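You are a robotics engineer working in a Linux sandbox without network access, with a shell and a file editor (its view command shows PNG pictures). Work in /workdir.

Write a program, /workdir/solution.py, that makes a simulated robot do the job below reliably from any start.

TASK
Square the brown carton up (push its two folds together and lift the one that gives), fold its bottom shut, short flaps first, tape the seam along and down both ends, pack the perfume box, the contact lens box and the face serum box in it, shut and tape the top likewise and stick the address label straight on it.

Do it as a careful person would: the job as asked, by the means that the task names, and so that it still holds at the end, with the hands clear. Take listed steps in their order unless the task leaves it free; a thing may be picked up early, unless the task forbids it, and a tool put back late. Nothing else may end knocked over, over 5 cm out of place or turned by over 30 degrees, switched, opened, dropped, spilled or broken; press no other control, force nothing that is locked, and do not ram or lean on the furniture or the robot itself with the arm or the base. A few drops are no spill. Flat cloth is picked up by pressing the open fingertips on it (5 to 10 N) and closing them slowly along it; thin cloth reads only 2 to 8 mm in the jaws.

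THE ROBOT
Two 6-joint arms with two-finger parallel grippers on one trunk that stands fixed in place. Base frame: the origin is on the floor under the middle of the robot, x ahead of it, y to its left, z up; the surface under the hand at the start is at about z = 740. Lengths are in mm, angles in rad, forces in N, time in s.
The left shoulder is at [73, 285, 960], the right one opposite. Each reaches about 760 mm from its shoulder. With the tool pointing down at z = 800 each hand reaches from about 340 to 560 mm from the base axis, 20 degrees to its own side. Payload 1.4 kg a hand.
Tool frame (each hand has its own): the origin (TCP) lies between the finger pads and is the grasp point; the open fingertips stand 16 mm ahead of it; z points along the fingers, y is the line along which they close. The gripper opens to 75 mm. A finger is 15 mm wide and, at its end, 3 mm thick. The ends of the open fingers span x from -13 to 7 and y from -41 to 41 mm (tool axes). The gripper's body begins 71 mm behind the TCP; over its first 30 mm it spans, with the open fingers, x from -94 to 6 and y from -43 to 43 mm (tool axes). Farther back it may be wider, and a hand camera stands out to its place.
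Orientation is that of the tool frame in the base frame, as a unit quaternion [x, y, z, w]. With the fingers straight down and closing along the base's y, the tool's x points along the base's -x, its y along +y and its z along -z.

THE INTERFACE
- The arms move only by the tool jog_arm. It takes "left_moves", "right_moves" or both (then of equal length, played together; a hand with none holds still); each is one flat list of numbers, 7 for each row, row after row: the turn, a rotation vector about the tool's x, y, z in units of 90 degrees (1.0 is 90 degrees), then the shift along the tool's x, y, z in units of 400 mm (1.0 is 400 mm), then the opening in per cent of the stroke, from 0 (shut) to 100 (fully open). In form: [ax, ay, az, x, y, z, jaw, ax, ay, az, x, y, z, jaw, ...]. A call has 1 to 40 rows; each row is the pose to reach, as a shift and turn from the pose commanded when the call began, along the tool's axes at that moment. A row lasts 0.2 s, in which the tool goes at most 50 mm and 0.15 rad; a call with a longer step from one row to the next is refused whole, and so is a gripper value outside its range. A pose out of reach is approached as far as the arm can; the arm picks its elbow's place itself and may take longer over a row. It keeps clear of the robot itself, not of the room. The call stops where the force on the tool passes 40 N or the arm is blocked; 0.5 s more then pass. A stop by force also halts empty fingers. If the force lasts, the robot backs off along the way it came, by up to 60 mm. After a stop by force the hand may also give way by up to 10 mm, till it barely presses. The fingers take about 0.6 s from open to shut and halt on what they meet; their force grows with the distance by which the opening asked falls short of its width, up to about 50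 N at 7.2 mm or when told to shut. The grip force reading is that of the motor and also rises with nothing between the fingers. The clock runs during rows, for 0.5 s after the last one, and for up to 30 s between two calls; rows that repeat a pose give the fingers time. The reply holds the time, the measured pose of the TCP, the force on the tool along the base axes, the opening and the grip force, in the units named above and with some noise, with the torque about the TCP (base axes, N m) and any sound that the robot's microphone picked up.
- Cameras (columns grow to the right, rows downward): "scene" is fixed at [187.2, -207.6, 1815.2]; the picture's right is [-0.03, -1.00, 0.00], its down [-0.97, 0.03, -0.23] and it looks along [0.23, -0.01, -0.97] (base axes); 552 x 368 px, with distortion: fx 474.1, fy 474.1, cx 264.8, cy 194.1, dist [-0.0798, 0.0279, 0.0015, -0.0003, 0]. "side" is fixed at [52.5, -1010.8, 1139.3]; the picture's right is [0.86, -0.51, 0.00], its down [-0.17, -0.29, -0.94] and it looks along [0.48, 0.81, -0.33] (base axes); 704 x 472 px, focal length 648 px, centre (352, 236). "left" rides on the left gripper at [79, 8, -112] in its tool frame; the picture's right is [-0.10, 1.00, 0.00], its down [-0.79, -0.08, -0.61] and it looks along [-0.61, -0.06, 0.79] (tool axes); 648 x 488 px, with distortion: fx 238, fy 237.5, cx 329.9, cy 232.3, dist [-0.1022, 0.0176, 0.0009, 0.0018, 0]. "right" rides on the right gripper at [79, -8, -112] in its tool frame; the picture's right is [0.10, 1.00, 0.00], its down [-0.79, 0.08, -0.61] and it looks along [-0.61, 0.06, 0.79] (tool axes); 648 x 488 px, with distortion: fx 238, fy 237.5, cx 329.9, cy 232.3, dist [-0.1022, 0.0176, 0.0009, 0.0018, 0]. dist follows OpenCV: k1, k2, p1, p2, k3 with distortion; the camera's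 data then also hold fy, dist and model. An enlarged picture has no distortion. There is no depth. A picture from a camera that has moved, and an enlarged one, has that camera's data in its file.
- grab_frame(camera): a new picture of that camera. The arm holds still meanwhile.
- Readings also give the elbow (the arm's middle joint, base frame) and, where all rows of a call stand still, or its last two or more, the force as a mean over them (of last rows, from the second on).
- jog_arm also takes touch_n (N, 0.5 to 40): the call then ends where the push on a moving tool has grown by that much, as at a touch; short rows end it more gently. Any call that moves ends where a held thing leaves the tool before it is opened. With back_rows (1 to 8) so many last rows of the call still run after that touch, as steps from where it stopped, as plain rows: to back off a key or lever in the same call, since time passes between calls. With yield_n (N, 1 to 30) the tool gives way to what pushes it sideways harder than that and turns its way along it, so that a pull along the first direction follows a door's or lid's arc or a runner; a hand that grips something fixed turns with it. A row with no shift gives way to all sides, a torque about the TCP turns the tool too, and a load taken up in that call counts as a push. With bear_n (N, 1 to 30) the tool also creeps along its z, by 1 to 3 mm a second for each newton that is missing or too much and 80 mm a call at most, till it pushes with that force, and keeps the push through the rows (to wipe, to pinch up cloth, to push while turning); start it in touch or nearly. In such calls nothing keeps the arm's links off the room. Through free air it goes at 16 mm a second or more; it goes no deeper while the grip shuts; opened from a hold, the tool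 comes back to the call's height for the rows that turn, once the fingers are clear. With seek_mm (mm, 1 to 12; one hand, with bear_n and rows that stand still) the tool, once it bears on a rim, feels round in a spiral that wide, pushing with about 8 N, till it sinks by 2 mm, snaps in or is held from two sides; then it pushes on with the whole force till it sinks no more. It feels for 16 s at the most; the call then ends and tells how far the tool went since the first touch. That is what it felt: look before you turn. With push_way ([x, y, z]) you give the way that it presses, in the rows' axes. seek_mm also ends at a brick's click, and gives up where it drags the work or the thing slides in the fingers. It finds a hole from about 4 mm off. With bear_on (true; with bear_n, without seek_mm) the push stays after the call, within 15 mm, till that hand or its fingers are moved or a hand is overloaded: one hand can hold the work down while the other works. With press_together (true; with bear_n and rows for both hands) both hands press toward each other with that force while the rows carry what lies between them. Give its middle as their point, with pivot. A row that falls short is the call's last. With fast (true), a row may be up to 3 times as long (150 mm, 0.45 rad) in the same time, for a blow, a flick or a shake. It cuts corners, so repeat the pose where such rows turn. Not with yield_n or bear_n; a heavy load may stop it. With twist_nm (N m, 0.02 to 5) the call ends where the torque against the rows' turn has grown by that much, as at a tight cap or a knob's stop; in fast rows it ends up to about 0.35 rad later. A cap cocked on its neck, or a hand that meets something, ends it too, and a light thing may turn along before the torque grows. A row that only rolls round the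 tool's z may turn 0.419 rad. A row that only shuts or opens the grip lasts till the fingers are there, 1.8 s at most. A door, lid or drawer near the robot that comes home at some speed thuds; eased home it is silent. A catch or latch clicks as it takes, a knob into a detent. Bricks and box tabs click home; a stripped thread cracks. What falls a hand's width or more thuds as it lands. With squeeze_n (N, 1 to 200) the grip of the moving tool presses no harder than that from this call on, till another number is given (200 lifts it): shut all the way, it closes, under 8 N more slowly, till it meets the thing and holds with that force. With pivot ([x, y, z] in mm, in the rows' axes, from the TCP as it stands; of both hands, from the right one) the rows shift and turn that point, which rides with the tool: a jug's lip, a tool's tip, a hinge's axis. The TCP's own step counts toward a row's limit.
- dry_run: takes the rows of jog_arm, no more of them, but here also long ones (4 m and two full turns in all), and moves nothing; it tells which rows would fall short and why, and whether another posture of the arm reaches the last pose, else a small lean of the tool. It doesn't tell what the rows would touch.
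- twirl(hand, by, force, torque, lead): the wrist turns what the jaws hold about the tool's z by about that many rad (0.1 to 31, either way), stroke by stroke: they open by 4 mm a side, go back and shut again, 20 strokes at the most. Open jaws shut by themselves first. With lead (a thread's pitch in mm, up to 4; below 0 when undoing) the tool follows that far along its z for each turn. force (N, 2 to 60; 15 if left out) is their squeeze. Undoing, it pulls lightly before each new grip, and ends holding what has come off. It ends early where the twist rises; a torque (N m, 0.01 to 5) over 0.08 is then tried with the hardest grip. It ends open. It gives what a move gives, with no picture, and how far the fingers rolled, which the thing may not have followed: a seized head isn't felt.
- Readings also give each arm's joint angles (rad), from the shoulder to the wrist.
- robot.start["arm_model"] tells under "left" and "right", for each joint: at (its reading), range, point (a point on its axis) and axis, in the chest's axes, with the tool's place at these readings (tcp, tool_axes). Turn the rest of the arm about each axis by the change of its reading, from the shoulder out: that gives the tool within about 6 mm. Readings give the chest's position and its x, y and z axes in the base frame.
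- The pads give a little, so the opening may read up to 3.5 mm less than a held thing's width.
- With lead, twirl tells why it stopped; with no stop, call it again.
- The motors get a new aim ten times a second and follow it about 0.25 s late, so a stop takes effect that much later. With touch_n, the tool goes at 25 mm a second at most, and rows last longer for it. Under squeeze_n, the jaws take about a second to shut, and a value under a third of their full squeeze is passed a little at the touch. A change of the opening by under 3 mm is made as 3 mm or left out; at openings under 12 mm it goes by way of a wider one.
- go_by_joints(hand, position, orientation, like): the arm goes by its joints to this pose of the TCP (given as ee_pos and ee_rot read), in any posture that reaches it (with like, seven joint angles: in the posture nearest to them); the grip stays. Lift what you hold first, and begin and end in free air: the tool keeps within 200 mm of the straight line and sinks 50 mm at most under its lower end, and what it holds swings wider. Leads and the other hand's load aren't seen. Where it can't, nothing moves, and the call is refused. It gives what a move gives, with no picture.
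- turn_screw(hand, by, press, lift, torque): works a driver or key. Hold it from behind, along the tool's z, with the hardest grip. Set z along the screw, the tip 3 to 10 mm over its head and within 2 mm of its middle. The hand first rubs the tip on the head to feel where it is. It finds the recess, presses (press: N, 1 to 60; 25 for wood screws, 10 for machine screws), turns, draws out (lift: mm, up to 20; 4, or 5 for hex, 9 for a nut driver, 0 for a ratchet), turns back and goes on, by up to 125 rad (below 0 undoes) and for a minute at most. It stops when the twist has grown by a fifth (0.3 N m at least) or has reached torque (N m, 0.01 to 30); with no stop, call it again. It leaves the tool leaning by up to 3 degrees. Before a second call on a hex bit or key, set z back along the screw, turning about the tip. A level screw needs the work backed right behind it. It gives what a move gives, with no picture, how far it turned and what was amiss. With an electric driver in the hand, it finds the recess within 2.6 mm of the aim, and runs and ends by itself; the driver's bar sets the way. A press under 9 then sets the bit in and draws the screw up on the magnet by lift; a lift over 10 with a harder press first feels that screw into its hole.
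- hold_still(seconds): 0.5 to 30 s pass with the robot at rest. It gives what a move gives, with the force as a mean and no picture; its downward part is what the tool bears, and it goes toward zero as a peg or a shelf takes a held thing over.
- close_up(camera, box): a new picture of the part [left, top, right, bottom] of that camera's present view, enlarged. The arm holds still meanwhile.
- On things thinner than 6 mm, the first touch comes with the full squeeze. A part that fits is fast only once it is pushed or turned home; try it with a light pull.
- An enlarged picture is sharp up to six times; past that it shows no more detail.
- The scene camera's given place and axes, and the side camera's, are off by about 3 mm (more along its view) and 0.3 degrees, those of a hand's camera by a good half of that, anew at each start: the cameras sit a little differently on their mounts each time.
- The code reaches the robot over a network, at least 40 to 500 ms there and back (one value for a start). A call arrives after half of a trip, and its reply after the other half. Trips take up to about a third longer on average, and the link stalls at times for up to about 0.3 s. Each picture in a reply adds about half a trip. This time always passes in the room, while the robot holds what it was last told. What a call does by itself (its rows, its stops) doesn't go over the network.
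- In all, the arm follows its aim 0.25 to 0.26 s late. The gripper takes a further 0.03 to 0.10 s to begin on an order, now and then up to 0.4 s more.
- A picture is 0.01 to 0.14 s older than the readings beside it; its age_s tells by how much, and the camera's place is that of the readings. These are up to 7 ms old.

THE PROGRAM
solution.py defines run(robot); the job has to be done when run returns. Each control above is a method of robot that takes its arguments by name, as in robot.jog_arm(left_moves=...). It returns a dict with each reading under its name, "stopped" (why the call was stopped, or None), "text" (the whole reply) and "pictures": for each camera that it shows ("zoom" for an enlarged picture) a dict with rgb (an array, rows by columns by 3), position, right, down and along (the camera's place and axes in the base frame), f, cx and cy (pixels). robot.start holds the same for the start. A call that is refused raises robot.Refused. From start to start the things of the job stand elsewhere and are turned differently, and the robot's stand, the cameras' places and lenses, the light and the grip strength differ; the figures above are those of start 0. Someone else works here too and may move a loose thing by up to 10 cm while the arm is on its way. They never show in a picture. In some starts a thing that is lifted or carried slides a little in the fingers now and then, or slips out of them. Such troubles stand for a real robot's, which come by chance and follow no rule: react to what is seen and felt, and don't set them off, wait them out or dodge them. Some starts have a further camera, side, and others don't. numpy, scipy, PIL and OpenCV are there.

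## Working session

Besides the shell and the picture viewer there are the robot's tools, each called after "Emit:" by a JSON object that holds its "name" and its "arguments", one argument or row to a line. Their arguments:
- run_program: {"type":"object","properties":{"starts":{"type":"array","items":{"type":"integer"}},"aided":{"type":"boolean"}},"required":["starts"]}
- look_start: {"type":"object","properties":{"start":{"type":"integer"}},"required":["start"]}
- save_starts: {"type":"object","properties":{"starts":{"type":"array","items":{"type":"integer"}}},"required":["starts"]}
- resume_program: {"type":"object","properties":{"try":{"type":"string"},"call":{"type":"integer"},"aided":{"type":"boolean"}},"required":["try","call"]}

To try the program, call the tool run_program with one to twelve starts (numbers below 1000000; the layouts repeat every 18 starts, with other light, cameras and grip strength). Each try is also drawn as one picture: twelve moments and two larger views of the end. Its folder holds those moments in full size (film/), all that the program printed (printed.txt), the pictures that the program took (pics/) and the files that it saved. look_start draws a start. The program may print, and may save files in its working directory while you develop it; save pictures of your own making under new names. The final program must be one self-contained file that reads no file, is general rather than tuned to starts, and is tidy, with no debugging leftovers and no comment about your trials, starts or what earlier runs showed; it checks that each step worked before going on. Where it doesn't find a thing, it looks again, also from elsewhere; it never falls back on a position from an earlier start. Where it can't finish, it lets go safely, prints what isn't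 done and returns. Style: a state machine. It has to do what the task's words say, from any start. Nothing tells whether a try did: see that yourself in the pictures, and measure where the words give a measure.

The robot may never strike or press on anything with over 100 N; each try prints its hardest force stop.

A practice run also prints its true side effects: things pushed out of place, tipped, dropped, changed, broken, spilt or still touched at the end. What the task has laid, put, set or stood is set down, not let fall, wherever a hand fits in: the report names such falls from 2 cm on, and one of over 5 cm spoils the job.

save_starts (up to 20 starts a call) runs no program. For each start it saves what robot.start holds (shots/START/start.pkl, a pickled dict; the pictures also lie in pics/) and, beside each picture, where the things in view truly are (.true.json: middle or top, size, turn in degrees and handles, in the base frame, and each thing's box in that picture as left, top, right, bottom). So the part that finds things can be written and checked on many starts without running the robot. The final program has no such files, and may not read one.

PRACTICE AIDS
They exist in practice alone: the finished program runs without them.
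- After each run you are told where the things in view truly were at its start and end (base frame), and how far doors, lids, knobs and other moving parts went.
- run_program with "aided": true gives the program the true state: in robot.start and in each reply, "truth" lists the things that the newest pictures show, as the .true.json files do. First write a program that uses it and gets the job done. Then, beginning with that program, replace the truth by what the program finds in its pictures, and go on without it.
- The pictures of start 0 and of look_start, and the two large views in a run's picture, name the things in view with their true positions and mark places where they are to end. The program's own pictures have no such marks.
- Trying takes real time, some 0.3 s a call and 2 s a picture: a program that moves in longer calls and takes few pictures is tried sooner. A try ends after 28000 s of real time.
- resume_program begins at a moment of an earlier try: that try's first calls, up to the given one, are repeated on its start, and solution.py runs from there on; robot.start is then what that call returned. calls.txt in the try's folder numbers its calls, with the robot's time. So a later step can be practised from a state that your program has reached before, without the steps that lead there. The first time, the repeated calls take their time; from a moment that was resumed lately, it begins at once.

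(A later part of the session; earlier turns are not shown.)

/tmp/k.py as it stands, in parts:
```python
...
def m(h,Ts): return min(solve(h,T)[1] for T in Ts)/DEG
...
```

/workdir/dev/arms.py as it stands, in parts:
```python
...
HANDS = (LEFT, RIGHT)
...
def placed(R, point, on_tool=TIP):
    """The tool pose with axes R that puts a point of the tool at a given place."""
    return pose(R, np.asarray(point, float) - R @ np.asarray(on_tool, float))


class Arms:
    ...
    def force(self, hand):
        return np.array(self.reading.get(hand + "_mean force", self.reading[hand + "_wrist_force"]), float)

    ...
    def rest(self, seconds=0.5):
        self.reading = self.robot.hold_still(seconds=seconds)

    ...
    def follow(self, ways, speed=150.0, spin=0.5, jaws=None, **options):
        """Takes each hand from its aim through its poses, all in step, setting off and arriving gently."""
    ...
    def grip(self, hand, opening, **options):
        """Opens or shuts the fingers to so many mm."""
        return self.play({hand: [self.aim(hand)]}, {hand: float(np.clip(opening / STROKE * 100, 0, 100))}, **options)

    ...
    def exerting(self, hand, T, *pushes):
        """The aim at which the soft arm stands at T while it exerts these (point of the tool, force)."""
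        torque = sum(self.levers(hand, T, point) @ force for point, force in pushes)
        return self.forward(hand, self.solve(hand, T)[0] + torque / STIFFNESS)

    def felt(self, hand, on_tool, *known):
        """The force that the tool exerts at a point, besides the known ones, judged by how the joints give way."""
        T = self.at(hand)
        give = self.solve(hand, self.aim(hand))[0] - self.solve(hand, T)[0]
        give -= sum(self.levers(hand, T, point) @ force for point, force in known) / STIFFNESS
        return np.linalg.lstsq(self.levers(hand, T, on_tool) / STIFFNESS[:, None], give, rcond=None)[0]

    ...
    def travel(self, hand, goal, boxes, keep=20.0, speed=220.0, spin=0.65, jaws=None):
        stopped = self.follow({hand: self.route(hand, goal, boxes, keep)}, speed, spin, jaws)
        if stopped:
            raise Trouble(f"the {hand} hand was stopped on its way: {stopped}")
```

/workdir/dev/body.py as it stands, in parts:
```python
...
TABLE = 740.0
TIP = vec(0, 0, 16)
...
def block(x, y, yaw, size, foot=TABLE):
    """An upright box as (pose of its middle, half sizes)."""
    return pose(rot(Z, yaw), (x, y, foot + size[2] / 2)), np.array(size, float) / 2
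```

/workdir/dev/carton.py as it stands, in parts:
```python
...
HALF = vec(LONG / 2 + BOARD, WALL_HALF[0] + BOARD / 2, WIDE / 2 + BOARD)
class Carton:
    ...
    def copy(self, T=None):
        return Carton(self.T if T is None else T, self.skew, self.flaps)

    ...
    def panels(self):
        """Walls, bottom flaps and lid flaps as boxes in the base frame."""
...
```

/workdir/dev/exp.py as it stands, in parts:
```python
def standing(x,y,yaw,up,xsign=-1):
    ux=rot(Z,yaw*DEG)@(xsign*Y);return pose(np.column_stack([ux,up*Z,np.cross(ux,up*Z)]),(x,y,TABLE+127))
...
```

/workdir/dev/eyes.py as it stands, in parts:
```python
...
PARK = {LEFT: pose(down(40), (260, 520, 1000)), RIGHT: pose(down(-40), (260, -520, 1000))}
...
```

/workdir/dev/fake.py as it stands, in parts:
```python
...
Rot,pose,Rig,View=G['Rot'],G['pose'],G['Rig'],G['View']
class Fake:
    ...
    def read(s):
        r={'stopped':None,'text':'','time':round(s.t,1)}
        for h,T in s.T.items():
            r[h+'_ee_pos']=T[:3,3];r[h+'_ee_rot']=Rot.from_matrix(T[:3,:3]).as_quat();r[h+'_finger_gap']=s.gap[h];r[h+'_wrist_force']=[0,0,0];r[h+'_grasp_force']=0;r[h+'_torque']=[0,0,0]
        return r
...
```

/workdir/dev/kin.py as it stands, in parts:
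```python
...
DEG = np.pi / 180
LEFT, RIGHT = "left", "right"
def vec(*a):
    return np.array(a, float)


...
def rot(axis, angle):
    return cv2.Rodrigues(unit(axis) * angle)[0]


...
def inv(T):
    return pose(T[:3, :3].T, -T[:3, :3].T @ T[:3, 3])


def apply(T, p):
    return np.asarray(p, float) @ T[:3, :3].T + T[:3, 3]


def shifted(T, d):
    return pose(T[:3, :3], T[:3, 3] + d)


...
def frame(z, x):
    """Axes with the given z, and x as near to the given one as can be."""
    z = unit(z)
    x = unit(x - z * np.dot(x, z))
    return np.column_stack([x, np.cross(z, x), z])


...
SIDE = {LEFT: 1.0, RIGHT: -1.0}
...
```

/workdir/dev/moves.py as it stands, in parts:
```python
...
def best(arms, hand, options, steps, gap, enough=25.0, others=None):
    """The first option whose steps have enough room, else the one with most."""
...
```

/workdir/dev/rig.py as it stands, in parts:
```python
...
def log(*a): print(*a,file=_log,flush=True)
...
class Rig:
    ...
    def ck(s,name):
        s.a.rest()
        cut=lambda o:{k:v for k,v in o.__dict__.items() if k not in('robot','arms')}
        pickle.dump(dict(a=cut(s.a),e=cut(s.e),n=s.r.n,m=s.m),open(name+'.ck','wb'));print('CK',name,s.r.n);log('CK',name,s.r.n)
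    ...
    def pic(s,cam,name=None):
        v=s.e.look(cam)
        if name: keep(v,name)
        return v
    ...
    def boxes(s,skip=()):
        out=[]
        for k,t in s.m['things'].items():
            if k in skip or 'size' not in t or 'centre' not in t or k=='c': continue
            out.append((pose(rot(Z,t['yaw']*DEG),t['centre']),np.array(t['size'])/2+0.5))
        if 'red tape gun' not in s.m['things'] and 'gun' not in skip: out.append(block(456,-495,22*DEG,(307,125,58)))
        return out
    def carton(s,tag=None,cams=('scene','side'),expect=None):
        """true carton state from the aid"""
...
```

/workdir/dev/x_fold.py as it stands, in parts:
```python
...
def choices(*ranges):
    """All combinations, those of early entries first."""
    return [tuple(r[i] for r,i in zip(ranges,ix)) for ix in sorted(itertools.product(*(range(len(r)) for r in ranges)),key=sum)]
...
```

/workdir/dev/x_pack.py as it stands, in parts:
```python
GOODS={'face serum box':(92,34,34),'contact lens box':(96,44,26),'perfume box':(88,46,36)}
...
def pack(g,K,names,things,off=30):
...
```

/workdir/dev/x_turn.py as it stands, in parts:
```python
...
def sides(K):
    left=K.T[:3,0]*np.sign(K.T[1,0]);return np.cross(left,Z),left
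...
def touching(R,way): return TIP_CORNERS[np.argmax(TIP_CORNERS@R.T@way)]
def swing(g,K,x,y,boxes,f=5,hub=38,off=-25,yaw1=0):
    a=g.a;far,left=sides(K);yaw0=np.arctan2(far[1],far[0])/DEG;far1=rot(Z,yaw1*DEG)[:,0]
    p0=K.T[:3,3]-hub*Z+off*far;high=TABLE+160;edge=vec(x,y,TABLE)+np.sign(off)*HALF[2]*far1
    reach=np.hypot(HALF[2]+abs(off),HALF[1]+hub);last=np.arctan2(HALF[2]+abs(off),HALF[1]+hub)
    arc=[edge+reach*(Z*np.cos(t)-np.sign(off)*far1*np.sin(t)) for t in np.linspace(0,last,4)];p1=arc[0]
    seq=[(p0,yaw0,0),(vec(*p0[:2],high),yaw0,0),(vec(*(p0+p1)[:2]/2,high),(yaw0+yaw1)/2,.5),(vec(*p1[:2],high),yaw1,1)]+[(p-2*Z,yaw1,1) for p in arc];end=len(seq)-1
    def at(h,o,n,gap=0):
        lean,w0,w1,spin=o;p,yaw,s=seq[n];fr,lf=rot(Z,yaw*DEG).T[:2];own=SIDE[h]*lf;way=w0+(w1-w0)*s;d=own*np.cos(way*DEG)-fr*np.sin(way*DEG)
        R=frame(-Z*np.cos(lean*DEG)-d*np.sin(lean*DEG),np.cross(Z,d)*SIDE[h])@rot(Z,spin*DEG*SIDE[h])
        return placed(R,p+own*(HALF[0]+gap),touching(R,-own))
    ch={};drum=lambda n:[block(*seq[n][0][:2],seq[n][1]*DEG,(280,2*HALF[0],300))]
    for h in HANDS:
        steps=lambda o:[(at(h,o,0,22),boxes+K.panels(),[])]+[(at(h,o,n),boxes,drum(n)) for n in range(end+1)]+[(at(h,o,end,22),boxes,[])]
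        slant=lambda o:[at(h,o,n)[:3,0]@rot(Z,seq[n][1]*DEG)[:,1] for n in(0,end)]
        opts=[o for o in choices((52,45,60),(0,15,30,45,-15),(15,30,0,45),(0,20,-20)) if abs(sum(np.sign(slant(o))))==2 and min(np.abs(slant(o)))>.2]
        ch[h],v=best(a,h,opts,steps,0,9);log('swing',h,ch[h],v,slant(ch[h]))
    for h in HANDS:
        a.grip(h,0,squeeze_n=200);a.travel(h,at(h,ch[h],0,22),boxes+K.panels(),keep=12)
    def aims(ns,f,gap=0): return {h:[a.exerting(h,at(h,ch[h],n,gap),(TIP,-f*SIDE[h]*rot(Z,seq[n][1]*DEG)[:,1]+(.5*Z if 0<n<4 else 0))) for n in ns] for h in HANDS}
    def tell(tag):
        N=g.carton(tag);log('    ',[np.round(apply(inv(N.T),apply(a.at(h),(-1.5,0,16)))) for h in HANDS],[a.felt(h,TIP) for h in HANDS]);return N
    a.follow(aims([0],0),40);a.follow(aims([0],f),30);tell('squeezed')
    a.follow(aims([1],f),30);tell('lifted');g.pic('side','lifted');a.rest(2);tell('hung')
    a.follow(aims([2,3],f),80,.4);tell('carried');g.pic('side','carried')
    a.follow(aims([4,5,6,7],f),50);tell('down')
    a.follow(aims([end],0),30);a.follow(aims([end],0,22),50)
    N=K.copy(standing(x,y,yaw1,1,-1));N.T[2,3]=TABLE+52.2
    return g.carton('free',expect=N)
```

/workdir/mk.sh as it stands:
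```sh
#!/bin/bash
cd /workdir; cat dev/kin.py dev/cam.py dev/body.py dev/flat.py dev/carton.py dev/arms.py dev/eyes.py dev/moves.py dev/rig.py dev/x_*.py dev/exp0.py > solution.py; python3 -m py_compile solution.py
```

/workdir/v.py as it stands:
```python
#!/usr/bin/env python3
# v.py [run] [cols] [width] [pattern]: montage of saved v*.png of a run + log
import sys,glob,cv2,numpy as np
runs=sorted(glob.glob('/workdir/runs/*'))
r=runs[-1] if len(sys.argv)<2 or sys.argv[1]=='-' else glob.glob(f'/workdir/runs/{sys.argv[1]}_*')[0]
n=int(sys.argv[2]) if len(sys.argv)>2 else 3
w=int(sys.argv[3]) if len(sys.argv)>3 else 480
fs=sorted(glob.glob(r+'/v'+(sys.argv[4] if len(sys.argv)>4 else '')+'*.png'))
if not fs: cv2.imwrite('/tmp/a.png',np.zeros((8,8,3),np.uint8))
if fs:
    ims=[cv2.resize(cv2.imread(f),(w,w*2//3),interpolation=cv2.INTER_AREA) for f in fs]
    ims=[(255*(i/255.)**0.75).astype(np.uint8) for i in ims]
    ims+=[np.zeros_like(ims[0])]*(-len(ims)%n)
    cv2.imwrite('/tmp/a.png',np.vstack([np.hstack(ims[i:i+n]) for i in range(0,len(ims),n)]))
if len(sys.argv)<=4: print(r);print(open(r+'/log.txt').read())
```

Emit:
{"name": "resume_program", "arguments": {
  "try": "046_start8",
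  "call": 448,
  "aided": true
}}

```text
start 8: the program ran to its end; ended at 616 s after 33 calls; force stops 0; side effects: none; picture: runs/049_start8/film.png
truly, at the start (base frame, mm): brown carton middle [340.0, -108.0, 742.0], turned -79.0 degrees; perfume box middle [357.0, 194.0, 758.0], turned 119.0 degrees; brown carton inside top [296.0, -117.0, 818.0], turned -79.0 degrees; contact lens box middle [272.0, 184.0, 753.0], turned 95.0 degrees; face serum box middle [526.0, 264.0, 757.0], turned -100.0 degrees; address label middle [535.0, 101.0, 815.0], turned -118.0 degrees; brown carton left wall middle [334.0, -79.0, 748.0], turned to 2.0 degrees (shut 90.0, open 0.0); brown carton left bottom flap middle [251.0, -96.0, 748.0], turned to 0.0 degrees (shut 90.0, open 0.0); brown carton front bottom flap middle [253.0, -126.0, 742.0], turned to 0.0 degrees (shut 90.0, open 0.0); brown carton left top flap middle [417.0, -62.0, 748.0], turned to 0.0 degrees (shut 90.0, open 0.0); brown carton back wall middle [370.0, -255.0, 751.0], turned to 178.0 degrees (shut 90.0, open 0.0); brown carton front top flap middle [427.0, -91.0, 742.0], turned to 0.0 degrees (shut 90.0, open 0.0); brown carton back bottom flap middle [283.0, -273.0, 751.0], turned to 0.0 degrees (shut 90.0, open 0.0); brown carton right wall middle [376.0, -285.0, 744.0], turned to 2.0 degrees (shut 90.0, open 0.0); brown carton right bottom flap middle [293.0, -302.0, 744.0], turned to -0.0 degrees (shut 90.0, open 0.0); brown carton back top flap middle [457.0, -238.0, 751.0], turned to 0.0 degrees (shut 90.0, open 0.0)
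truly, at the end (base frame, mm): brown carton middle [402.0, -106.0, 895.0], turned -52.0 degrees; perfume box middle [357.0, 194.0, 758.0], turned 119.0 degrees; brown carton inside top [437.0, -78.0, 819.0], turned -52.0 degrees; contact lens box middle [272.0, 184.0, 753.0], turned 95.0 degrees; face serum box middle [526.0, 264.0, 757.0], turned -100.0 degrees; address label middle [535.0, 101.0, 815.0], turned -118.0 degrees; red tape gun middle [457.0, -492.0, 769.0], turned 22.0 degrees; brown carton right top flap middle [402.0, -243.0, 819.0], turned to 1.2 degrees (shut 90.0, open 0.0); brown carton front top flap middle [334.0, -160.0, 883.0], turned to 19.6 degrees (shut 90.0, open 0.0); brown carton right wall middle [469.0, -191.0, 819.0], turned to 88.5 degrees (shut 90.0, open 0.0); brown carton back top flap middle [334.0, -164.0, 742.0], turned to 1.0 degrees (shut 90.0, open 0.0)
truly, parts that move: brown carton left wall turns from 90 (shut) to 0 (open) degrees: 2 at the start, 2 to 88.6 on the way, 88.5 at the end; brown carton left bottom flap turns from 90 (shut) to 0 (open) degrees: 0 at the start, 0 to 90.3 on the way, 90 at the end; brown carton front bottom flap turns from 90 (shut) to 0 (open) degrees: 0 at the start, 0 to 90.3 on the way, 90.2 at the end; brown carton left top flap turns from 90 (shut) to 0 (open) degrees: 0 at the start, -0.1 to 1.8 on the way, 0.6 at the end; brown carton back wall turns from 90 (shut) to 0 (open) degrees: 178 at the start, 91.4 to 178 on the way, 91.5 at the end; brown carton front top flap turns from 90 (shut) to 0 (open) degrees: 0 at the start, 0 to 39.5 on the way, 19.6 at the end; brown carton back bottom flap turns from 90 (shut) to 0 (open) degrees: 0 at the start, 0 to 90.3 on the way, 90.3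 at the end; brown carton right wall turns from 90 (shut) to 0 (open) degrees: 2 at the start, 2 to 88.6 on the way, 88.5 at the end
CK u 481
```

```bash
cd /workdir; ./v.py - 4 400
```

```text
/workdir/runs/049_start8
start t=0 at [ 364.4 -149.6  865.7] x [ 66 -75   0] y [   0    0 -100] skew 89 B [90 91 90 90] L [ 9  0 -9  0] e1 rt
swing left (52, 15, 15, 0) 9 [np.float64(-0.25881904510252074), np.float64(-0.25881904510252074)]
swing right (45, 30, 0, -20) 4.61493179624479 [np.float64(0.6792900186183187), np.float64(0.24184476264797522)]
squeezed t=587.2 at [ 363.7 -148.   865.9] x [ 66 -75   0] y [   0    0 -100] skew 89 B [90 90 90 90] L [ 9  0 -9  0] e1 bt
     [array([-106.,   36.,  -19.]), array([113.,  47., -22.])] [array([ 2.6, -4.2,  0.8]), array([-3.6,  2. ,  2.5])]
lifted t=590.9 at [ 365.6 -132.8  821. ] x [ 69 -72   0] y [-72 -69   5] skew 89 B [90 90 90 90] L [ 9  0 -7  0] e0 
     [array([-95.,  32., -86.]), array([118.,  41., -72.])] [array([ 3.1, -4.4, -0.6]), array([-2.6,  1.5,  2.3])]
hung t=594.1 at [ 365.2 -132.6  821. ] x [ 69 -72   0] y [-72 -69   5] skew 89 B [90 90 90 90] L [ 9  0 -7  0] e1 
     [array([-88.,  33., -96.]), array([111.,  43., -79.])] [array([ 0.9, -1.5, -0.5]), array([-0.1,  0.8,  0.5])]
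carried t=598.8 at [316.9 -87.7 820.6] x [ 42 -91   0] y [-91 -42   4] skew 89 B [90 90 90 90] L [ 9  0 -6  2] e1 
     [array([-110.,  -64.,  -92.]), array([  9.,  97., -87.])] [array([-1.2,  1.1,  0.5]), array([ 4. ,  7.9, -5.2])]
down t=603.2 at [405.1 -99.9 823.2] x [ 58 -81   0] y [-81 -58  -9] skew 88 B [90 90 90 90] L [32  1  5  1] e1 
     [array([-61., -62.,  -8.]), array([ 15.,  98., -50.])] [array([-1.3,  0.7,  0. ]), array([-0.3, -0.9, -9.4])]
free t=606.6 at [ 397.  -115.3  848.9] x [ 59 -80  -8] y [-79 -55 -25] skew 88 B [90 90 90 90] L [39  1  6  1] e1 rb
end t=614.2 at [ 402.8 -107.4  818.6] x [ 62 -78   0] y [-78 -62   0] skew 88 B [90 90 90 90] L [20  1  1  1] e1 fb rb bb lb lt
CK u 481
```

View /tmp/a.png

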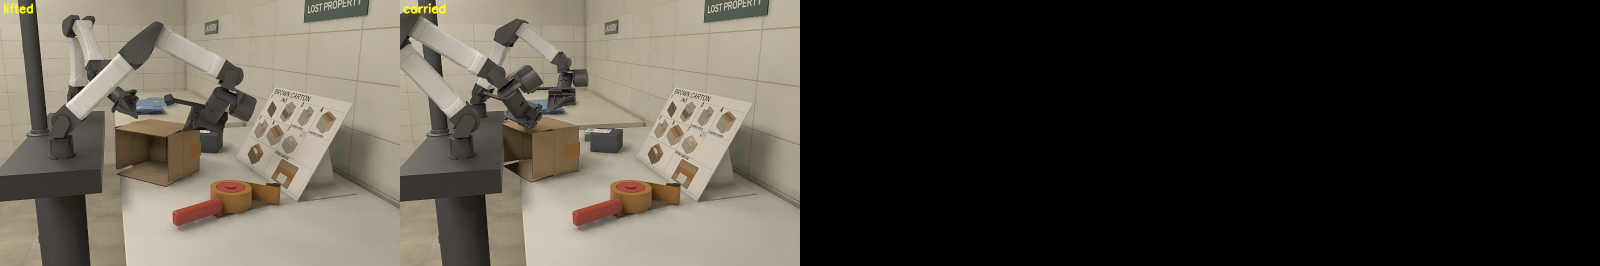

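```bash
cd /workdir
cat > dev/exp0.py <<'EOF'
def run(robot):
    g=Rig(robot,('048','u'));a=g.a;K=g.carton('start');boxes=g.boxes()
    for lean,way,spin in((50,0,0),(50,20,0),(70,0,0),(70,25,0),(50,0,90),(35,0,0),(60,0,45),(60,0,-45)):
        far,left=sides(K)
        def at(h,gap=0,dz=0):
            own=SIDE[h]*left;d=own*np.cos(way*DEG)-far*np.sin(way*DEG)
            R=frame(-Z*np.cos(lean*DEG)-d*np.sin(lean*DEG),np.cross(Z,d)*SIDE[h])@rot(Z,spin*DEG*SIDE[h])
            return placed(R,K.T[:3,3]+own*(HALF[0]+gap)+(18+dz)*Z+38*far*0,touching(R,-own))
        try:
            for h in HANDS: a.grip(h,0,squeeze_n=200);a.travel(h,at(h,22),boxes+K.panels(),keep=12)
            aims=lambda f,dz=0,gap=0:{h:[a.exerting(h,at(h,gap,dz),(TIP,-f*SIDE[h]*left))] for h in HANDS}
            a.follow(aims(0),40);a.follow(aims(9),30);z0={h:apply(a.at(h),TIP)[2] for h in HANDS};f0={h:a.felt(h,TIP) for h in HANDS};out=[]
            for dz in(-12,-24,-36):
                a.follow(aims(9,dz),20);out.append([(round(apply(a.at(h),TIP)[2]-z0[h]),round((a.felt(h,TIP)-f0[h])[2],1)) for h in HANDS])
            log((lean,way,spin),[f0[h] for h in HANDS],*out)
            a.follow(aims(0,-30),30);a.follow(aims(0,-20,22),50);K=g.carton(None)
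        except Trouble as x: log(lean,way,spin,x)
EOF
./mk.sh && python3 dev/fake.py | cut -c1-100
```

```text
(50, 0, 0) [array([-0., -0., -0.]), array([ 0.,  0., -0.])] [(-12, np.float64(-0.0)), (-12, np.float
(50, 20, 0) [array([ 0., -0., -0.]), array([ 0.,  0., -0.])] [(-12, np.float64(-0.0)), (-12, np.floa
(70, 0, 0) [array([ 0., -0., -0.]), array([-0., -0.,  0.])] [(-12, np.float64(0.0)), (-12, np.float6
(70, 25, 0) [array([ 0., -0., -0.]), array([-0., -0., -0.])] [(-12, np.float64(-0.0)), (-12, np.floa
(50, 0, 90) [array([ 0., -0., -0.]), array([ 0.,  0., -0.])] [(-12, np.float64(-0.0)), (-12, np.floa
(35, 0, 0) [array([ 0., -0., -0.]), array([ 0.,  0., -0.])] [(-12, np.float64(0.0)), (-12, np.float6
(60, 0, 45) [array([-0.,  0.,  0.]), array([-0., -0.,  0.])] [(-12, np.float64(-0.0)), (-12, np.floa
(60, 0, -45) [array([-0., -0., -0.]), array([-0., -0.,  0.])] [(-12, np.float64(0.0)), (-12, np.floa

cpu 0.6 sim 137
```

Emit:
{"name": "resume_program", "arguments": {
  "try": "048_start8",
  "call": 481,
  "aided": true
}}

```text
start 8: the program ran to its end; ended at 746 s after 96 calls; force stops 0; side effects: none; picture: runs/050_start8/film.png
truly, at the start (base frame, mm): brown carton middle [340.0, -108.0, 742.0], turned -79.0 degrees; perfume box middle [357.0, 194.0, 758.0], turned 119.0 degrees; brown carton inside top [296.0, -117.0, 818.0], turned -79.0 degrees; contact lens box middle [272.0, 184.0, 753.0], turned 95.0 degrees; face serum box middle [526.0, 264.0, 757.0], turned -100.0 degrees; address label middle [535.0, 101.0, 815.0], turned -118.0 degrees; brown carton left wall middle [334.0, -79.0, 748.0], turned to 2.0 degrees (shut 90.0, open 0.0); brown carton left bottom flap middle [251.0, -96.0, 748.0], turned to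 0.0 degrees (shut 90.0, open 0.0); brown carton front bottom flap middle [253.0, -126.0, 742.0], turned to 0.0 degrees (shut 90.0, open 0.0); brown carton left top flap middle [417.0, -62.0, 748.0], turned to 0.0 degrees (shut 90.0, open 0.0); brown carton back wall middle [370.0, -255.0, 751.0], turned to 178.0 degrees (shut 90.0, open 0.0); brown carton front top flap middle [427.0, -91.0, 742.0], turned to 0.0 degrees (shut 90.0, open 0.0); brown carton back bottom flap middle [283.0, -273.0, 751.0], turned to 0.0 degrees (shut 90.0, open 0.0); brown carton right wall middle [376.0, -285.0, 744.0], turned to 2.0 degrees (shut 90.0, open 0.0); brown carton right bottom flap middle [293.0, -302.0, 744.0], turned to -0.0 degrees (shut 90.0, open 0.0); brown carton back top flap middle [457.0, -238.0, 751.0], turned to 0.0 degrees (shut 90.0, open 0.0)
truly, at the end (base frame, mm): brown carton middle [291.0, -99.0, 866.0], turned -72.0 degrees; brown carton inside top [364.0, -76.0, 910.0], turned -72.0 degrees; contact lens box middle [272.0, 184.0, 753.0], turned 95.0 degrees; face serum box middle [526.0, 264.0, 757.0], turned -100.0 degrees; address label middle [535.0, 101.0, 815.0], turned -118.0 degrees; brown carton right wall middle [398.0, -179.0, 866.0], turned to 88.5 degrees (shut 90.0, open 0.0); brown carton left wall middle [333.0, 25.0, 866.0], turned to 88.5 degrees (shut 90.0, open 0.0); brown carton left bottom flap middle [344.0, -12.0, 913.0], turned to 89.8 degrees (shut 90.0, open 0.0); brown carton right top flap middle [397.0, -179.0, 781.0], turned to 0.1 degrees (shut 90.0, open 0.0); brown carton right bottom flap middle [387.0, -143.0, 913.0], turned to 89.8 degrees (shut 90.0, open 0.0); brown carton left top flap middle [333.0, 25.0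, 781.0], turned to -0.1 degrees (shut 90.0, open 0.0); brown carton front bottom flap middle [328.0, -87.0, 916.0], turned to 90.1 degrees (shut 90.0, open 0.0); brown carton back bottom flap middle [403.0, -67.0, 916.0], turned to 90.1 degrees (shut 90.0, open 0.0); brown carton back wall middle [439.0, -56.0, 866.0], turned to 91.5 degrees (shut 90.0, open 0.0); brown carton front top flap middle [297.0, -97.0, 777.0], turned to 8.6 degrees (shut 90.0, open 0.0); brown carton back top flap middle [444.0, -54.0, 777.0], turned to -8.4 degrees (shut 90.0, open 0.0)
truly, parts that move: brown carton left wall turns from 90 (shut) to 0 (open) degrees: 2 at the start, 2 to 88.6 on the way, 88.5 at the end; brown carton left bottom flap turns from 90 (shut) to 0 (open) degrees: 0 at the start, 0 to 90.3 on the way, 89.8 at the end; brown carton front bottom flap turns from 90 (shut) to 0 (open) degrees: 0 at the start, 0 to 90.3 on the way, 90.1 at the end; brown carton left top flap turns from 90 (shut) to 0 (open) degrees: 0 at the start, -0.1 to 0 on the way, -0.1 at the end; brown carton back wall turns from 90 (shut) to 0 (open) degrees: 178 at the start, 91.4 to 178 on the way, 91.5 at the end; brown carton front top flap turns from 90 (shut) to 0 (open) degrees: 0 at the start, 0 to 12.4 on the way, 8.6 at the end; brown carton back bottom flap turns from 90 (shut) to 0 (open) degrees: 0 at the start, 0 to 90.3 on the way, 90.1 at the end; brown carton right wall turns from 90 (shut) to 0 (open) degrees: 2 at the start, 2 to 88.6 on the way, 88.5 at the end
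```

```bash
cd /workdir; ./v.py | sed 's/np.float64//g; s/array//g'
```

```text
/workdir/runs/050_start8
start t=0 at [384.8 -81.4 866.2] x [   2 -100    0] y [   0    0 -100] skew 88 B [90 90 90 90] L [ 8  0 -8  0] e0 fb bb lb ft bt lt
(50, 0, 0) [([ 0.9, -9.4,  0.3]), ([0.6, 7.8, 1.1])] [(-9, (-1.3)), (-10, (-0.6))] [(-19, (-2.0)), (-23, (-0.5))] [(-31, (-2.1)), (-36, (-0.8))]
(50, 20, 0) [([ 0.4, -8.9,  0.4]), ([-0.9,  7.1,  1.3])] [(-8, (-1.0)), (-11, (-0.0))] [(-18, (-1.8)), (-23, (0.2))] [(-31, (-1.1)), (-36, (0.8))]
(70, 0, 0) [([ 1.4, -6.7,  1.6]), ([-1.2,  6.2,  3.4])] [(-10, (0.0)), (-13, (0.5))] [(-22, (0.0)), (-27, (1.4))] [(-34, (0.1)), (-39, (1.0))]
(70, 25, 0) [([-1.8, -4.2,  3.2]), ([-4.2,  4.3,  2.4])] [(-15, (1.2)), (-13, (0.8))] [(-27, (1.1)), (-26, (1.0))] [(-39, (2.0)), (-38, (0.9))]
(50, 0, 90) [([  3.1, -12.3,  -1.8]), ([-2.4,  6.1,  3.3])] [(-11, (-1.0)), (-11, (-0.2))] [(-23, (-1.6)), (-23, (-0.3))] [(-35, (-1.6)), (-34, (-0.6))]
(35, 0, 0) [([  3.9, -11.7,  -1.9]), ([-2. ,  6.7,  2.3])] [(-7, (-2.5)), (-9, (-1.3))] [(-18, (-3.1)), (-20, (-1.9))] [(-31, (-2.8)), (-32, (-2.2))]
(60, 0, 45) [([ 2.5, -8.7,  1.3]), ([-2.6,  5.5,  3.3])] [(-11, (-0.5)), (-11, (-0.3))] [(-24, (-0.2)), (-24, (0.2))] [(-36, (-0.2)), (-36, (0.1))]
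60 0 -45 the right hand can't reach that far
```

```bash
cd /workdir
python3 - <<'EOF'
s=open('dev/x_turn.py').read()
s=s.replace("f=5,hub=38,off=-25","f=15,hub=35,off=-22").replace("choices((52,45,60),","choices((42,48,55),")
i=s.index("    def aims(ns,f,gap=0)")
s=s[:i]+'''    bias={h:np.zeros(3) for h in HANDS}
    def aims(ns,f,gap=0): return {h:[a.exerting(h,shifted(at(h,ch[h],n,gap),bias[h]),(TIP,-f*SIDE[h]*rot(Z,seq[n][1]*DEG)[:,1]+(.5*Z if 0<n<4 else 0))) for n in ns] for h in HANDS}
    def trim(n):
        lf=rot(Z,seq[n][1]*DEG)[:,1]
        for h in HANDS:
            miss=apply(at(h,ch[h],n),TIP)-apply(a.at(h),TIP);bias[h]+=.8*(miss-lf*(miss@lf))
    def tell(tag):
        N=g.carton(tag);log('    ',[np.round(apply(inv(N.T),apply(a.at(h),(-1.5,0,16)))) for h in HANDS],[a.felt(h,TIP) for h in HANDS]);return N
    a.follow(aims([0],0),40)
    for k in(.3,.65,1): a.follow(aims([0],f*k),40);trim(0)
    a.follow(aims([0],f),40);tell('squeezed')
    a.follow(aims([1],f),30);tell('lifted');g.pic('side','lifted');a.rest(1);tell('hung')
    a.follow(aims([2,3],f),80,.4);tell('carried');g.pic('side','carried')
    a.follow(aims([4,5,6,7],f),50);tell('down')
    for h in HANDS: bias[h]*=0
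    a.follow(aims([end],0),40);a.follow(aims([end],0,22),50)
    N=K.copy(standing(x,y,yaw1,1,-1));N.T[2,3]=TABLE+52.2
    return g.carton('free',expect=N)
'''
open('dev/x_turn.py','w').write(s)
EOF
cat > dev/exp0.py <<'EOF'
def run(robot):
    g=Rig(robot,('046','n'));a=g.a;K=g.carton('start');boxes=g.boxes()
    K=swing(g,K,350,-80,boxes,yaw1=-30)
    for h in HANDS: a.travel(h,PARK[h],boxes+K.panels())
    K=g.carton('end');g.ck('u')
    if K.T[2,1]<.9: return
    K=pack(g,K,list(GOODS),g.m['things']);g.ck('p')
EOF
./mk.sh && python3 dev/fake.py | grep -e swing -e cpu -e rror
```

```text
swing left (42, 15, 15, 0) 9 [np.float64(-0.25881904510252074), np.float64(-0.25881904510252074)]
swing right (42, 30, 30, 20) 5.168748489688295 [np.float64(0.2497282007415431), np.float64(0.24972820074154312)]
cpu 1.0 sim 127
```

Emit:
{"name": "resume_program", "arguments": {
  "try": "046_start8",
  "call": 448,
  "aided": true
}}

```text
start 8: the program crashed; ended at 594 s after 13 calls; force stops 1, the hardest at 40 N; side effects: lp carton right is still touched; lp carton left is still touched; lp carton right top is still touched; picture: runs/051_start8/film.png
truly, at the start (base frame, mm): brown carton middle [340.0, -108.0, 742.0], turned -79.0 degrees; perfume box middle [357.0, 194.0, 758.0], turned 119.0 degrees; brown carton inside top [296.0, -117.0, 818.0], turned -79.0 degrees; contact lens box middle [272.0, 184.0, 753.0], turned 95.0 degrees; face serum box middle [526.0, 264.0, 757.0], turned -100.0 degrees; address label middle [535.0, 101.0, 815.0], turned -118.0 degrees; brown carton left wall middle [334.0, -79.0, 748.0], turned to 2.0 degrees (shut 90.0, open 0.0); brown carton left bottom flap middle [251.0, -96.0, 748.0], turned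 to 0.0 degrees (shut 90.0, open 0.0); brown carton front bottom flap middle [253.0, -126.0, 742.0], turned to 0.0 degrees (shut 90.0, open 0.0); brown carton left top flap middle [417.0, -62.0, 748.0], turned to 0.0 degrees (shut 90.0, open 0.0); brown carton back wall middle [370.0, -255.0, 751.0], turned to 178.0 degrees (shut 90.0, open 0.0); brown carton front top flap middle [427.0, -91.0, 742.0], turned to 0.0 degrees (shut 90.0, open 0.0); brown carton back bottom flap middle [283.0, -273.0, 751.0], turned to 0.0 degrees (shut 90.0, open 0.0); brown carton right wall middle [376.0, -285.0, 744.0], turned to 2.0 degrees (shut 90.0, open 0.0); brown carton right bottom flap middle [293.0, -302.0, 744.0], turned to -0.0 degrees (shut 90.0, open 0.0); brown carton back top flap middle [457.0, -238.0, 751.0], turned to 0.0 degrees (shut 90.0, open 0.0)
truly, at the end (base frame, mm): brown carton middle [304.0, -203.0, 866.0], turned -51.0 degrees; perfume box middle [357.0, 194.0, 758.0], turned 119.0 degrees; brown carton inside top [363.0, -154.0, 910.0], turned -51.0 degrees; contact lens box middle [272.0, 184.0, 753.0], turned 95.0 degrees; face serum box middle [526.0, 264.0, 757.0], turned -100.0 degrees; address label middle [535.0, 101.0, 815.0], turned -118.0 degrees; brown carton left wall middle [298.0, -73.0, 866.0], turned to 88.6 degrees (shut 90.0, open 0.0); brown carton right wall middle [432.0, -239.0, 866.0], turned to 88.6 degrees (shut 90.0, open 0.0); brown carton right top flap middle [432.0, -239.0, 781.0], turned to 0.1 degrees (shut 90.0, open 0.0); brown carton left top flap middle [298.0, -73.0, 781.0], turned to -0.1 degrees (shut 90.0, open 0.0); brown carton left bottom flap middle [321.0, -103.0, 913.0], turned to 90.0 degrees (shut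 90.0, open 0.0); brown carton right bottom flap middle [408.0, -209.0, 913.0], turned to 90.0 degrees (shut 90.0, open 0.0); brown carton front bottom flap middle [333.0, -179.0, 916.0], turned to 90.3 degrees (shut 90.0, open 0.0); brown carton front top flap middle [309.0, -199.0, 777.0], turned to 9.3 degrees (shut 90.0, open 0.0); brown carton back wall middle [426.0, -109.0, 866.0], turned to 91.5 degrees (shut 90.0, open 0.0); brown carton back bottom flap middle [396.0, -133.0, 916.0], turned to 90.3 degrees (shut 90.0, open 0.0)
truly, parts that move: brown carton left wall turns from 90 (shut) to 0 (open) degrees: 2 at the start, 2 to 88.6 on the way, 88.6 at the end; brown carton left bottom flap turns from 90 (shut) to 0 (open) degrees: 0 at the start, 0 to 90.3 on the way, 90 at the end; brown carton front bottom flap turns from 90 (shut) to 0 (open) degrees: 0 at the start, 0 to 90.3 on the way, 90.3 at the end; brown carton left top flap turns from 90 (shut) to 0 (open) degrees: 0 at the start, -0.1 to 0 on the way, -0.1 at the end; brown carton back wall turns from 90 (shut) to 0 (open) degrees: 178 at the start, 91.4 to 178 on the way, 91.5 at the end; brown carton front top flap turns from 90 (shut) to 0 (open) degrees: 0 at the start, 0 to 9.3 on the way, 9.3 at the end; brown carton back bottom flap turns from 90 (shut) to 0 (open) degrees: 0 at the start, 0 to 90.3 on the way, 90.3 at the end; brown carton right wall turns from 90 (shut) to 0 (open) degrees: 2 at the start, 2 to 88.6 on the way, 88.6 at the end
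Traceback (most recent call last):
  File "solution.py", line 1235, in run
    K=swing(g,K,350,-80,boxes,yaw1=-30)
  File "solution.py", line 1226, in swing
    a.follow(aims([1],f),30);tell('lifted');g.pic('side','lifted');a.rest(1);tell('hung')
    ~~~~~~~~^^^^^^^^^^^^^^^^
  File "solution.py", line 575, in follow
    return self.play(paths, jaws, **options)
           ~~~~~~~~~^^^^^^^^^^^^^^^^^^^^^^^^
  File "solution.py", line 536, in play
    raise Trouble(f"the {hand} hand can't reach that far")
<run_path>.Trouble: the right hand can't reach that far
```

```bash
cd /workdir; ./v.py - 4 400 | sed 's/np.float64//g; s/array//g'
```

```text
/workdir/runs/051_start8
start t=0 at [ 364.4 -149.6  865.7] x [ 66 -75   0] y [   0    0 -100] skew 89 B [90 91 90 90] L [ 9  0 -9  0] e1 rt
swing left (42, 15, 15, 0) 9 [(-0.25881904510252074), (-0.25881904510252074)]
swing right (42, 30, 30, 20) 5.168748489688295 [(0.2497282007415431), (0.24972820074154312)]
   TEXT[458] stopped in row 5 (left hand): the force on the tool passed its limit at 40 N (the readings are from after the stop); the commanded pose is now the measured one
squeezed t=593.6 at [ 364.8 -156.   866. ] x [ 63 -78   0] y [   0    0 -100] skew 89 B [90 90 90 90] L [ 9  0 -9  0] e1 bt
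     [([-104.,   30.,  -15.]), ([104.,  43.,  -3.])] [([ 15.3, -19.6,  -7.4]), ([-12.7,   5.6,  10.3])]
```

View /tmp/a.png

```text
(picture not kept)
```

```bash
cd /workdir
cat > dev/exp0.py <<'EOF'
def run(robot):
    g=Rig(robot,('048','u'));a=g.a;K=g.carton('start');boxes=g.boxes()
    for lean,way,spin in((50,20,0),(42,15,0),(50,-10,0)):
        far,left=sides(K)
        def at(h,gap=0,dz=0):
            own=SIDE[h]*left;d=own*np.cos(way*DEG)-far*np.sin(way*DEG)
            R=frame(-Z*np.cos(lean*DEG)-d*np.sin(lean*DEG),np.cross(Z,d)*SIDE[h])@rot(Z,spin*DEG*SIDE[h])
            return placed(R,K.T[:3,3]+own*(HALF[0]+gap)+(10+dz)*Z,touching(R,-own))
        def tell(tag):
            N=g.carton(None,cams=('scene',));log(tag,'z',round(N.T[2,3]-866,1),*[np.round(apply(inv(N.T),apply(a.at(h),(-1.5,0,16))),1) for h in HANDS],*[a.felt(h,TIP) for h in HANDS],*[round(a.force(h)[1]) for h in HANDS]);return N
        try:
            for h in HANDS: a.grip(h,0,squeeze_n=200);a.travel(h,at(h,22),boxes+K.panels(),keep=12)
            aims=lambda f,dz=0,gap=0:{h:[a.exerting(h,at(h,gap,dz),(TIP,-f*SIDE[h]*left))] for h in HANDS}
            log(lean,way,spin);a.follow(aims(0),40);a.follow(aims(7),30);tell('sq')
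            a.follow(aims(7,18),40);tell('up')
            for f in(5,3.5,2.5,1.5,.7,0):
                a.follow(aims(f,18),20)
                if tell(f).T[2,3]<868: break
            a.follow(aims(0,10,22),50);K=g.carton(None)
        except Trouble as x: log(lean,way,spin,x)
EOF
./mk.sh && python3 dev/fake.py | tail -1
```

```text
cpu 0.2 sim 36
```

Emit:
{"name": "resume_program", "arguments": {
  "try": "048_start8",
  "call": 481,
  "aided": true
}}

```text
start 8: the program ran to its end; ended at 662 s after 64 calls; force stops 0; side effects: none; picture: runs/052_start8/film.png
truly, at the start (base frame, mm): brown carton middle [340.0, -108.0, 742.0], turned -79.0 degrees; perfume box middle [357.0, 194.0, 758.0], turned 119.0 degrees; brown carton inside top [296.0, -117.0, 818.0], turned -79.0 degrees; contact lens box middle [272.0, 184.0, 753.0], turned 95.0 degrees; face serum box middle [526.0, 264.0, 757.0], turned -100.0 degrees; address label middle [535.0, 101.0, 815.0], turned -118.0 degrees; brown carton left wall middle [334.0, -79.0, 748.0], turned to 2.0 degrees (shut 90.0, open 0.0); brown carton left bottom flap middle [251.0, -96.0, 748.0], turned to 0.0 degrees (shut 90.0, open 0.0); brown carton front bottom flap middle [253.0, -126.0, 742.0], turned to 0.0 degrees (shut 90.0, open 0.0); brown carton left top flap middle [417.0, -62.0, 748.0], turned to 0.0 degrees (shut 90.0, open 0.0); brown carton back wall middle [370.0, -255.0, 751.0], turned to 178.0 degrees (shut 90.0, open 0.0); brown carton front top flap middle [427.0, -91.0, 742.0], turned to 0.0 degrees (shut 90.0, open 0.0); brown carton back bottom flap middle [283.0, -273.0, 751.0], turned to 0.0 degrees (shut 90.0, open 0.0); brown carton right wall middle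 [376.0, -285.0, 744.0], turned to 2.0 degrees (shut 90.0, open 0.0); brown carton right bottom flap middle [293.0, -302.0, 744.0], turned to -0.0 degrees (shut 90.0, open 0.0); brown carton back top flap middle [457.0, -238.0, 751.0], turned to 0.0 degrees (shut 90.0, open 0.0)
truly, at the end (base frame, mm): brown carton middle [299.0, -83.0, 866.0], turned -88.0 degrees; perfume box middle [357.0, 194.0, 758.0], turned 119.0 degrees; brown carton inside top [376.0, -80.0, 911.0], turned -88.0 degrees; contact lens box middle [272.0, 184.0, 753.0], turned 95.0 degrees; face serum box middle [526.0, 264.0, 757.0], turned -100.0 degrees; address label middle [535.0, 101.0, 815.0], turned -118.0 degrees; brown carton right wall middle [381.0, -189.0, 866.0], turned to 88.5 degrees (shut 90.0, open 0.0); brown carton left wall middle [371.0, 25.0, 866.0], turned to 88.5 degrees (shut 90.0, open 0.0); brown carton left bottom flap middle [372.0, -13.0, 913.0], turned to 89.9 degrees (shut 90.0, open 0.0); brown carton right bottom flap middle [380.0, -150.0, 913.0], turned to 89.9 degrees (shut 90.0, open 0.0); brown carton right top flap middle [380.0, -188.0, 781.0], turned to 0.1 degrees (shut 90.0, open 0.0); brown carton front bottom flap middle [337.0, -82.0, 916.0], turned to 90.2 degrees (shut 90.0, open 0.0); brown carton back bottom flap middle [414.0, -82.0, 917.0], turned to 90.2 degrees (shut 90.0, open 0.0); brown carton front top flap middle [305.0, -83.0, 777.0], turned to 8.7 degrees (shut 90.0, open 0.0); brown carton back top flap middle [458.0, -80.0, 778.0], turned to -7.1 degrees (shut 90.0, open 0.0); label feeder middle [564.0, 86.0, 777.0], turned -118.0 degrees
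truly, parts that move: brown carton left wall turns from 90 (shut) to 0 (open) degrees: 2 at the start, 2 to 88.6 on the way, 88.5 at the end; brown carton left bottom flap turns from 90 (shut) to 0 (open) degrees: 0 at the start, 0 to 90 on the way, 89.9 at the end; brown carton front bottom flap turns from 90 (shut) to 0 (open) degrees: 0 at the start, 0 to 90.2 on the way, 90.2 at the end; brown carton left top flap turns from 90 (shut) to 0 (open) degrees: 0 at the start, 0 to 0 on the way, 0 at the end; brown carton back wall turns from 90 (shut) to 0 (open) degrees: 178 at the start, 91.5 to 178 on the way, 91.5 at the end; brown carton front top flap turns from 90 (shut) to 0 (open) degrees: 0 at the start, 0 to 9.2 on the way, 8.7 at the end; brown carton back bottom flap turns from 90 (shut) to 0 (open) degrees: 0 at the start, 0 to 90.3 on the way, 90.2 at the end; brown carton right wall turns from 90 (shut) to 0 (open) degrees: 2 at the start, 2 to 88.5 on the way, 88.5 at the end
```

```bash
cd /workdir; ./v.py | sed 's/np.float64//g; s/array//g'
```

```text
/workdir/runs/052_start8
start t=0 at [384.8 -81.4 866.2] x [   2 -100    0] y [   0    0 -100] skew 88 B [90 90 90 90] L [ 8  0 -8  0] e0 fb bb lb ft bt lt
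50 20 0
sq z -0.0 [-108.7  -11.9    2.9] [109.4  -8.2   4.1] [ 0.  -7.3  0.5] [0.4 6.2 0.7] 15 -14
up z 11.9 [-108.8  -13.     3.4] [110.4  -8.9   4. ] [ 0.3 -6.4  1.8] [-1.5  4.4  3.1] 10 -13
5 z 13.0 [-109.8  -12.8    3.9] [111.5  -8.9   4.2] [ 0.5 -5.1  1.5] [-0.1  4.2  1.9] 7 -5
3.5 z 12.7 [-110.7  -13.7    4.2] [112.2  -9.9   4.3] [-0.2 -3.3  1.2] [-0.8  2.3  2.2] 5 -6
2.5 z 13.0 [-110.7  -13.2    4. ] [112.8 -10.1   4.4] [-0.6 -1.8  1.2] [-1.   1.1  1.9] 3 -4
1.5 z 13.0 [-111.6  -13.3    3.9] [112.7 -12.9   6.9] [-0.  -1.9  0.5] [-0.2  1.1  1.1] 1 -1
0.7 z -0.0 [-112.1  -26.9    5.9] [113.2 -24.2   9.3] [-0.2 -1.2  0.2] [0.2 0.9 0.6] 0 0
42 15 0
sq z -0.0 [-108.1  -12.4    3.8] [109.   -8.8   4.7] [ 0.5 -8.4 -0.6] [0.  5.8 1.1] 15 -16
up z 12.2 [-108.   -13.5    4.9] [110.   -9.4   4.3] [ 1.  -7.8  0.9] [-1.1  4.6  3.5] 10 -12
5 z 13.7 [-109.4  -13.1    4.8] [110.8  -9.    4.5] [ 1.1 -6.4  0.3] [-0.5  3.7  2.4] 6 -6
3.5 z 14.7 [-110.1  -13.6    4.7] [111.5 -10.    4.8] [ 0.4 -4.1  0.3] [0.6 3.6 0.9] 4 -2
2.5 z 14.4 [-110.6  -13.6    5.3] [111.7 -10.7   4.4] [ 0.4 -3.2 -0. ] [0.2 2.1 1.3] 3 -4
1.5 z 14.0 [-111.1  -13.8    5. ] [112.4 -12.2   4.4] [-0.1 -2.   0. ] [0.2 1.4 0.8] 0 0
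0.7 z 0.1 [-112.3  -26.2    7.8] [112.5 -24.5   8.2] [-0.7 -0.3  0.4] [0.5 1.1 0.5] -2 -1
50 -10 0
sq z -0.0 [-108.1  -12.7   -7.8] [107.7  -7.8  -7.7] [ 0.6 -6.8  0.1] [0.7 5.9 1. ] 12 -12
up z 13.6 [-108.2  -13.4   -6.8] [108.2  -8.3  -7.5] [ 1.1 -6.   1.2] [-0.   5.5  2.6] 12 -12
5 z 14.2 [-109.2  -12.4   -6.5] [109.3  -8.4  -7.7] [ 0.6 -4.3  0.9] [0.3 4.1 2.2] 5 -6
3.5 z 14.7 [-109.7  -12.1   -6.5] [110.   -7.5  -7.4] [-0.2 -2.1  0.9] [0.5 3.2 1.5] 3 -4
2.5 z 0.1 [-109.8  -27.8   -3.2] [110.7 -24.4  -7.1] [-0.3 -1.6  0.6] [0.7 2.7 0.6] 1 -1
```

```bash
cd /workdir
python3 - <<'EOF'
s=open('dev/x_turn.py').read()
s=s[:s.index('def swing')]+'''def swing(g,K,x,y,boxes,f=7,hub=35,off=8,yaw1=0):
    a=g.a;far,left=sides(K);yaw0=np.arctan2(far[1],far[0])/DEG;far1=rot(Z,yaw1*DEG)[:,0]
    p0=K.T[:3,3]-hub*Z+off*far;high=TABLE+160;p1=vec(x,y,TABLE+HALF[1]+hub)+off*far1;up=vec(*p0[:2],high);p2=p1-35*far1+25*Z
    seq=[(p0,yaw0,0),(up,yaw0,0),(up,yaw0,0),(up,yaw0,0),(vec(*(p0+p2)[:2]/2,high),(yaw0+yaw1)/2,.5),(vec(*p2[:2],high),yaw1,1),(p2,yaw1,1),(p1,yaw1,1)];end=len(seq)-1
    def at(h,o,n,gap=0):
        lean,w0,w1,spin=o;p,yaw,s=seq[n];fr,lf=rot(Z,yaw*DEG).T[:2];own=SIDE[h]*lf;way=w0+(w1-w0)*s
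        if h==LEFT and n<3: way=spin=0
        d=own*np.cos(way*DEG)-fr*np.sin(way*DEG)
        R=frame(-Z*np.cos(lean*DEG)-d*np.sin(lean*DEG),np.cross(Z,d)*SIDE[h])@rot(Z,spin*DEG*SIDE[h])
        if h==LEFT and n==2: R=rot(lf,-25*DEG)@R
        return placed(R,p+own*(HALF[0]+gap),touching(R,-own+(1e-3*R[:,0] if h==LEFT else 0)))
    ch={};drum=lambda n:[block(*seq[n][0][:2],seq[n][1]*DEG,(280,2*HALF[0],300))]
    for h in HANDS:
        steps=lambda o:[(at(h,o,0,22),boxes+K.panels(),[])]+[(at(h,o,n),boxes,drum(n)) for n in range(end+1)]+[(at(h,o,end,22),boxes,[])]
        slant=lambda o:[at(h,o,n)[:3,0]@rot(Z,seq[n][1]*DEG)[:,1] for n in(3,end)]
        opts=[o for o in choices((48,42,55),(20,30,45),(30,20,45),(0,20)) if abs(sum(np.sign(slant(o))))==2 and min(np.abs(slant(o)))>.2]
        ch[h],v=best(a,h,opts,steps,0,9);log('swing',h,ch[h],v,slant(ch[h]))
    for h in HANDS:
        a.grip(h,0,squeeze_n=200);a.travel(h,at(h,ch[h],0,22),boxes+K.panels(),keep=12)
    def aims(ns,f,gap=0): return {h:[a.exerting(h,at(h,ch[h],n,gap),(TIP,-f*SIDE[h]*rot(Z,seq[n][1]*DEG)[:,1]+(.5*Z if 0<n<end else 0))) for n in ns] for h in HANDS}
    def tell(tag):
        N=g.carton(tag);log('    ',[np.round(apply(inv(N.T),apply(a.at(h),(-1.5,0,16)))) for h in HANDS],[a.felt(h,TIP) for h in HANDS]);return N
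    a.follow(aims([0],0),40);a.follow(aims([0],f),30);tell('squeezed')
    a.follow(aims([1],f),150);tell('lifted');a.follow(aims([2],f),60,.3);tell('tipped');a.follow(aims([3],f),60,.3);a.rest(1);tell('hung');g.pic('side','hung')
    a.follow(aims([4,5],f),80,.4);tell('carried')
    a.follow(aims([6,7],f),50);tell('down')
    a.follow(aims([end],0),40);a.follow(aims([end],0,22),50)
    N=K.copy(standing(x,y,yaw1,1,-1));N.T[2,3]=TABLE+52.2
    return g.carton('free',expect=N)
'''
open('dev/x_turn.py','w').write(s)
EOF
cat > dev/exp0.py <<'EOF'
def run(robot):
    g=Rig(robot,('046','n'));a=g.a;K=g.carton('start');boxes=g.boxes()
    K=swing(g,K,350,-80,boxes,yaw1=-30)
    for h in HANDS: a.travel(h,PARK[h],boxes+K.panels())
    K=g.carton('end');g.ck('u')
    if K.T[2,1]<.9: return
    K=pack(g,K,list(GOODS),g.m['things']);g.ck('p')
EOF
./mk.sh && python3 dev/fake.py 2>&1| grep -e swing -e cpu -e rror -e Trouble
```

```text
swing left (48, 20, 30, 0) 9 [np.float64(-0.3420201433256688), np.float64(-0.49999999999999994)]
swing right (42, 30, 20, 0) 3.9329093143751703 [np.float64(0.49999999999999994), np.float64(0.34202014332566877)]
cpu 1.0 sim 126
```

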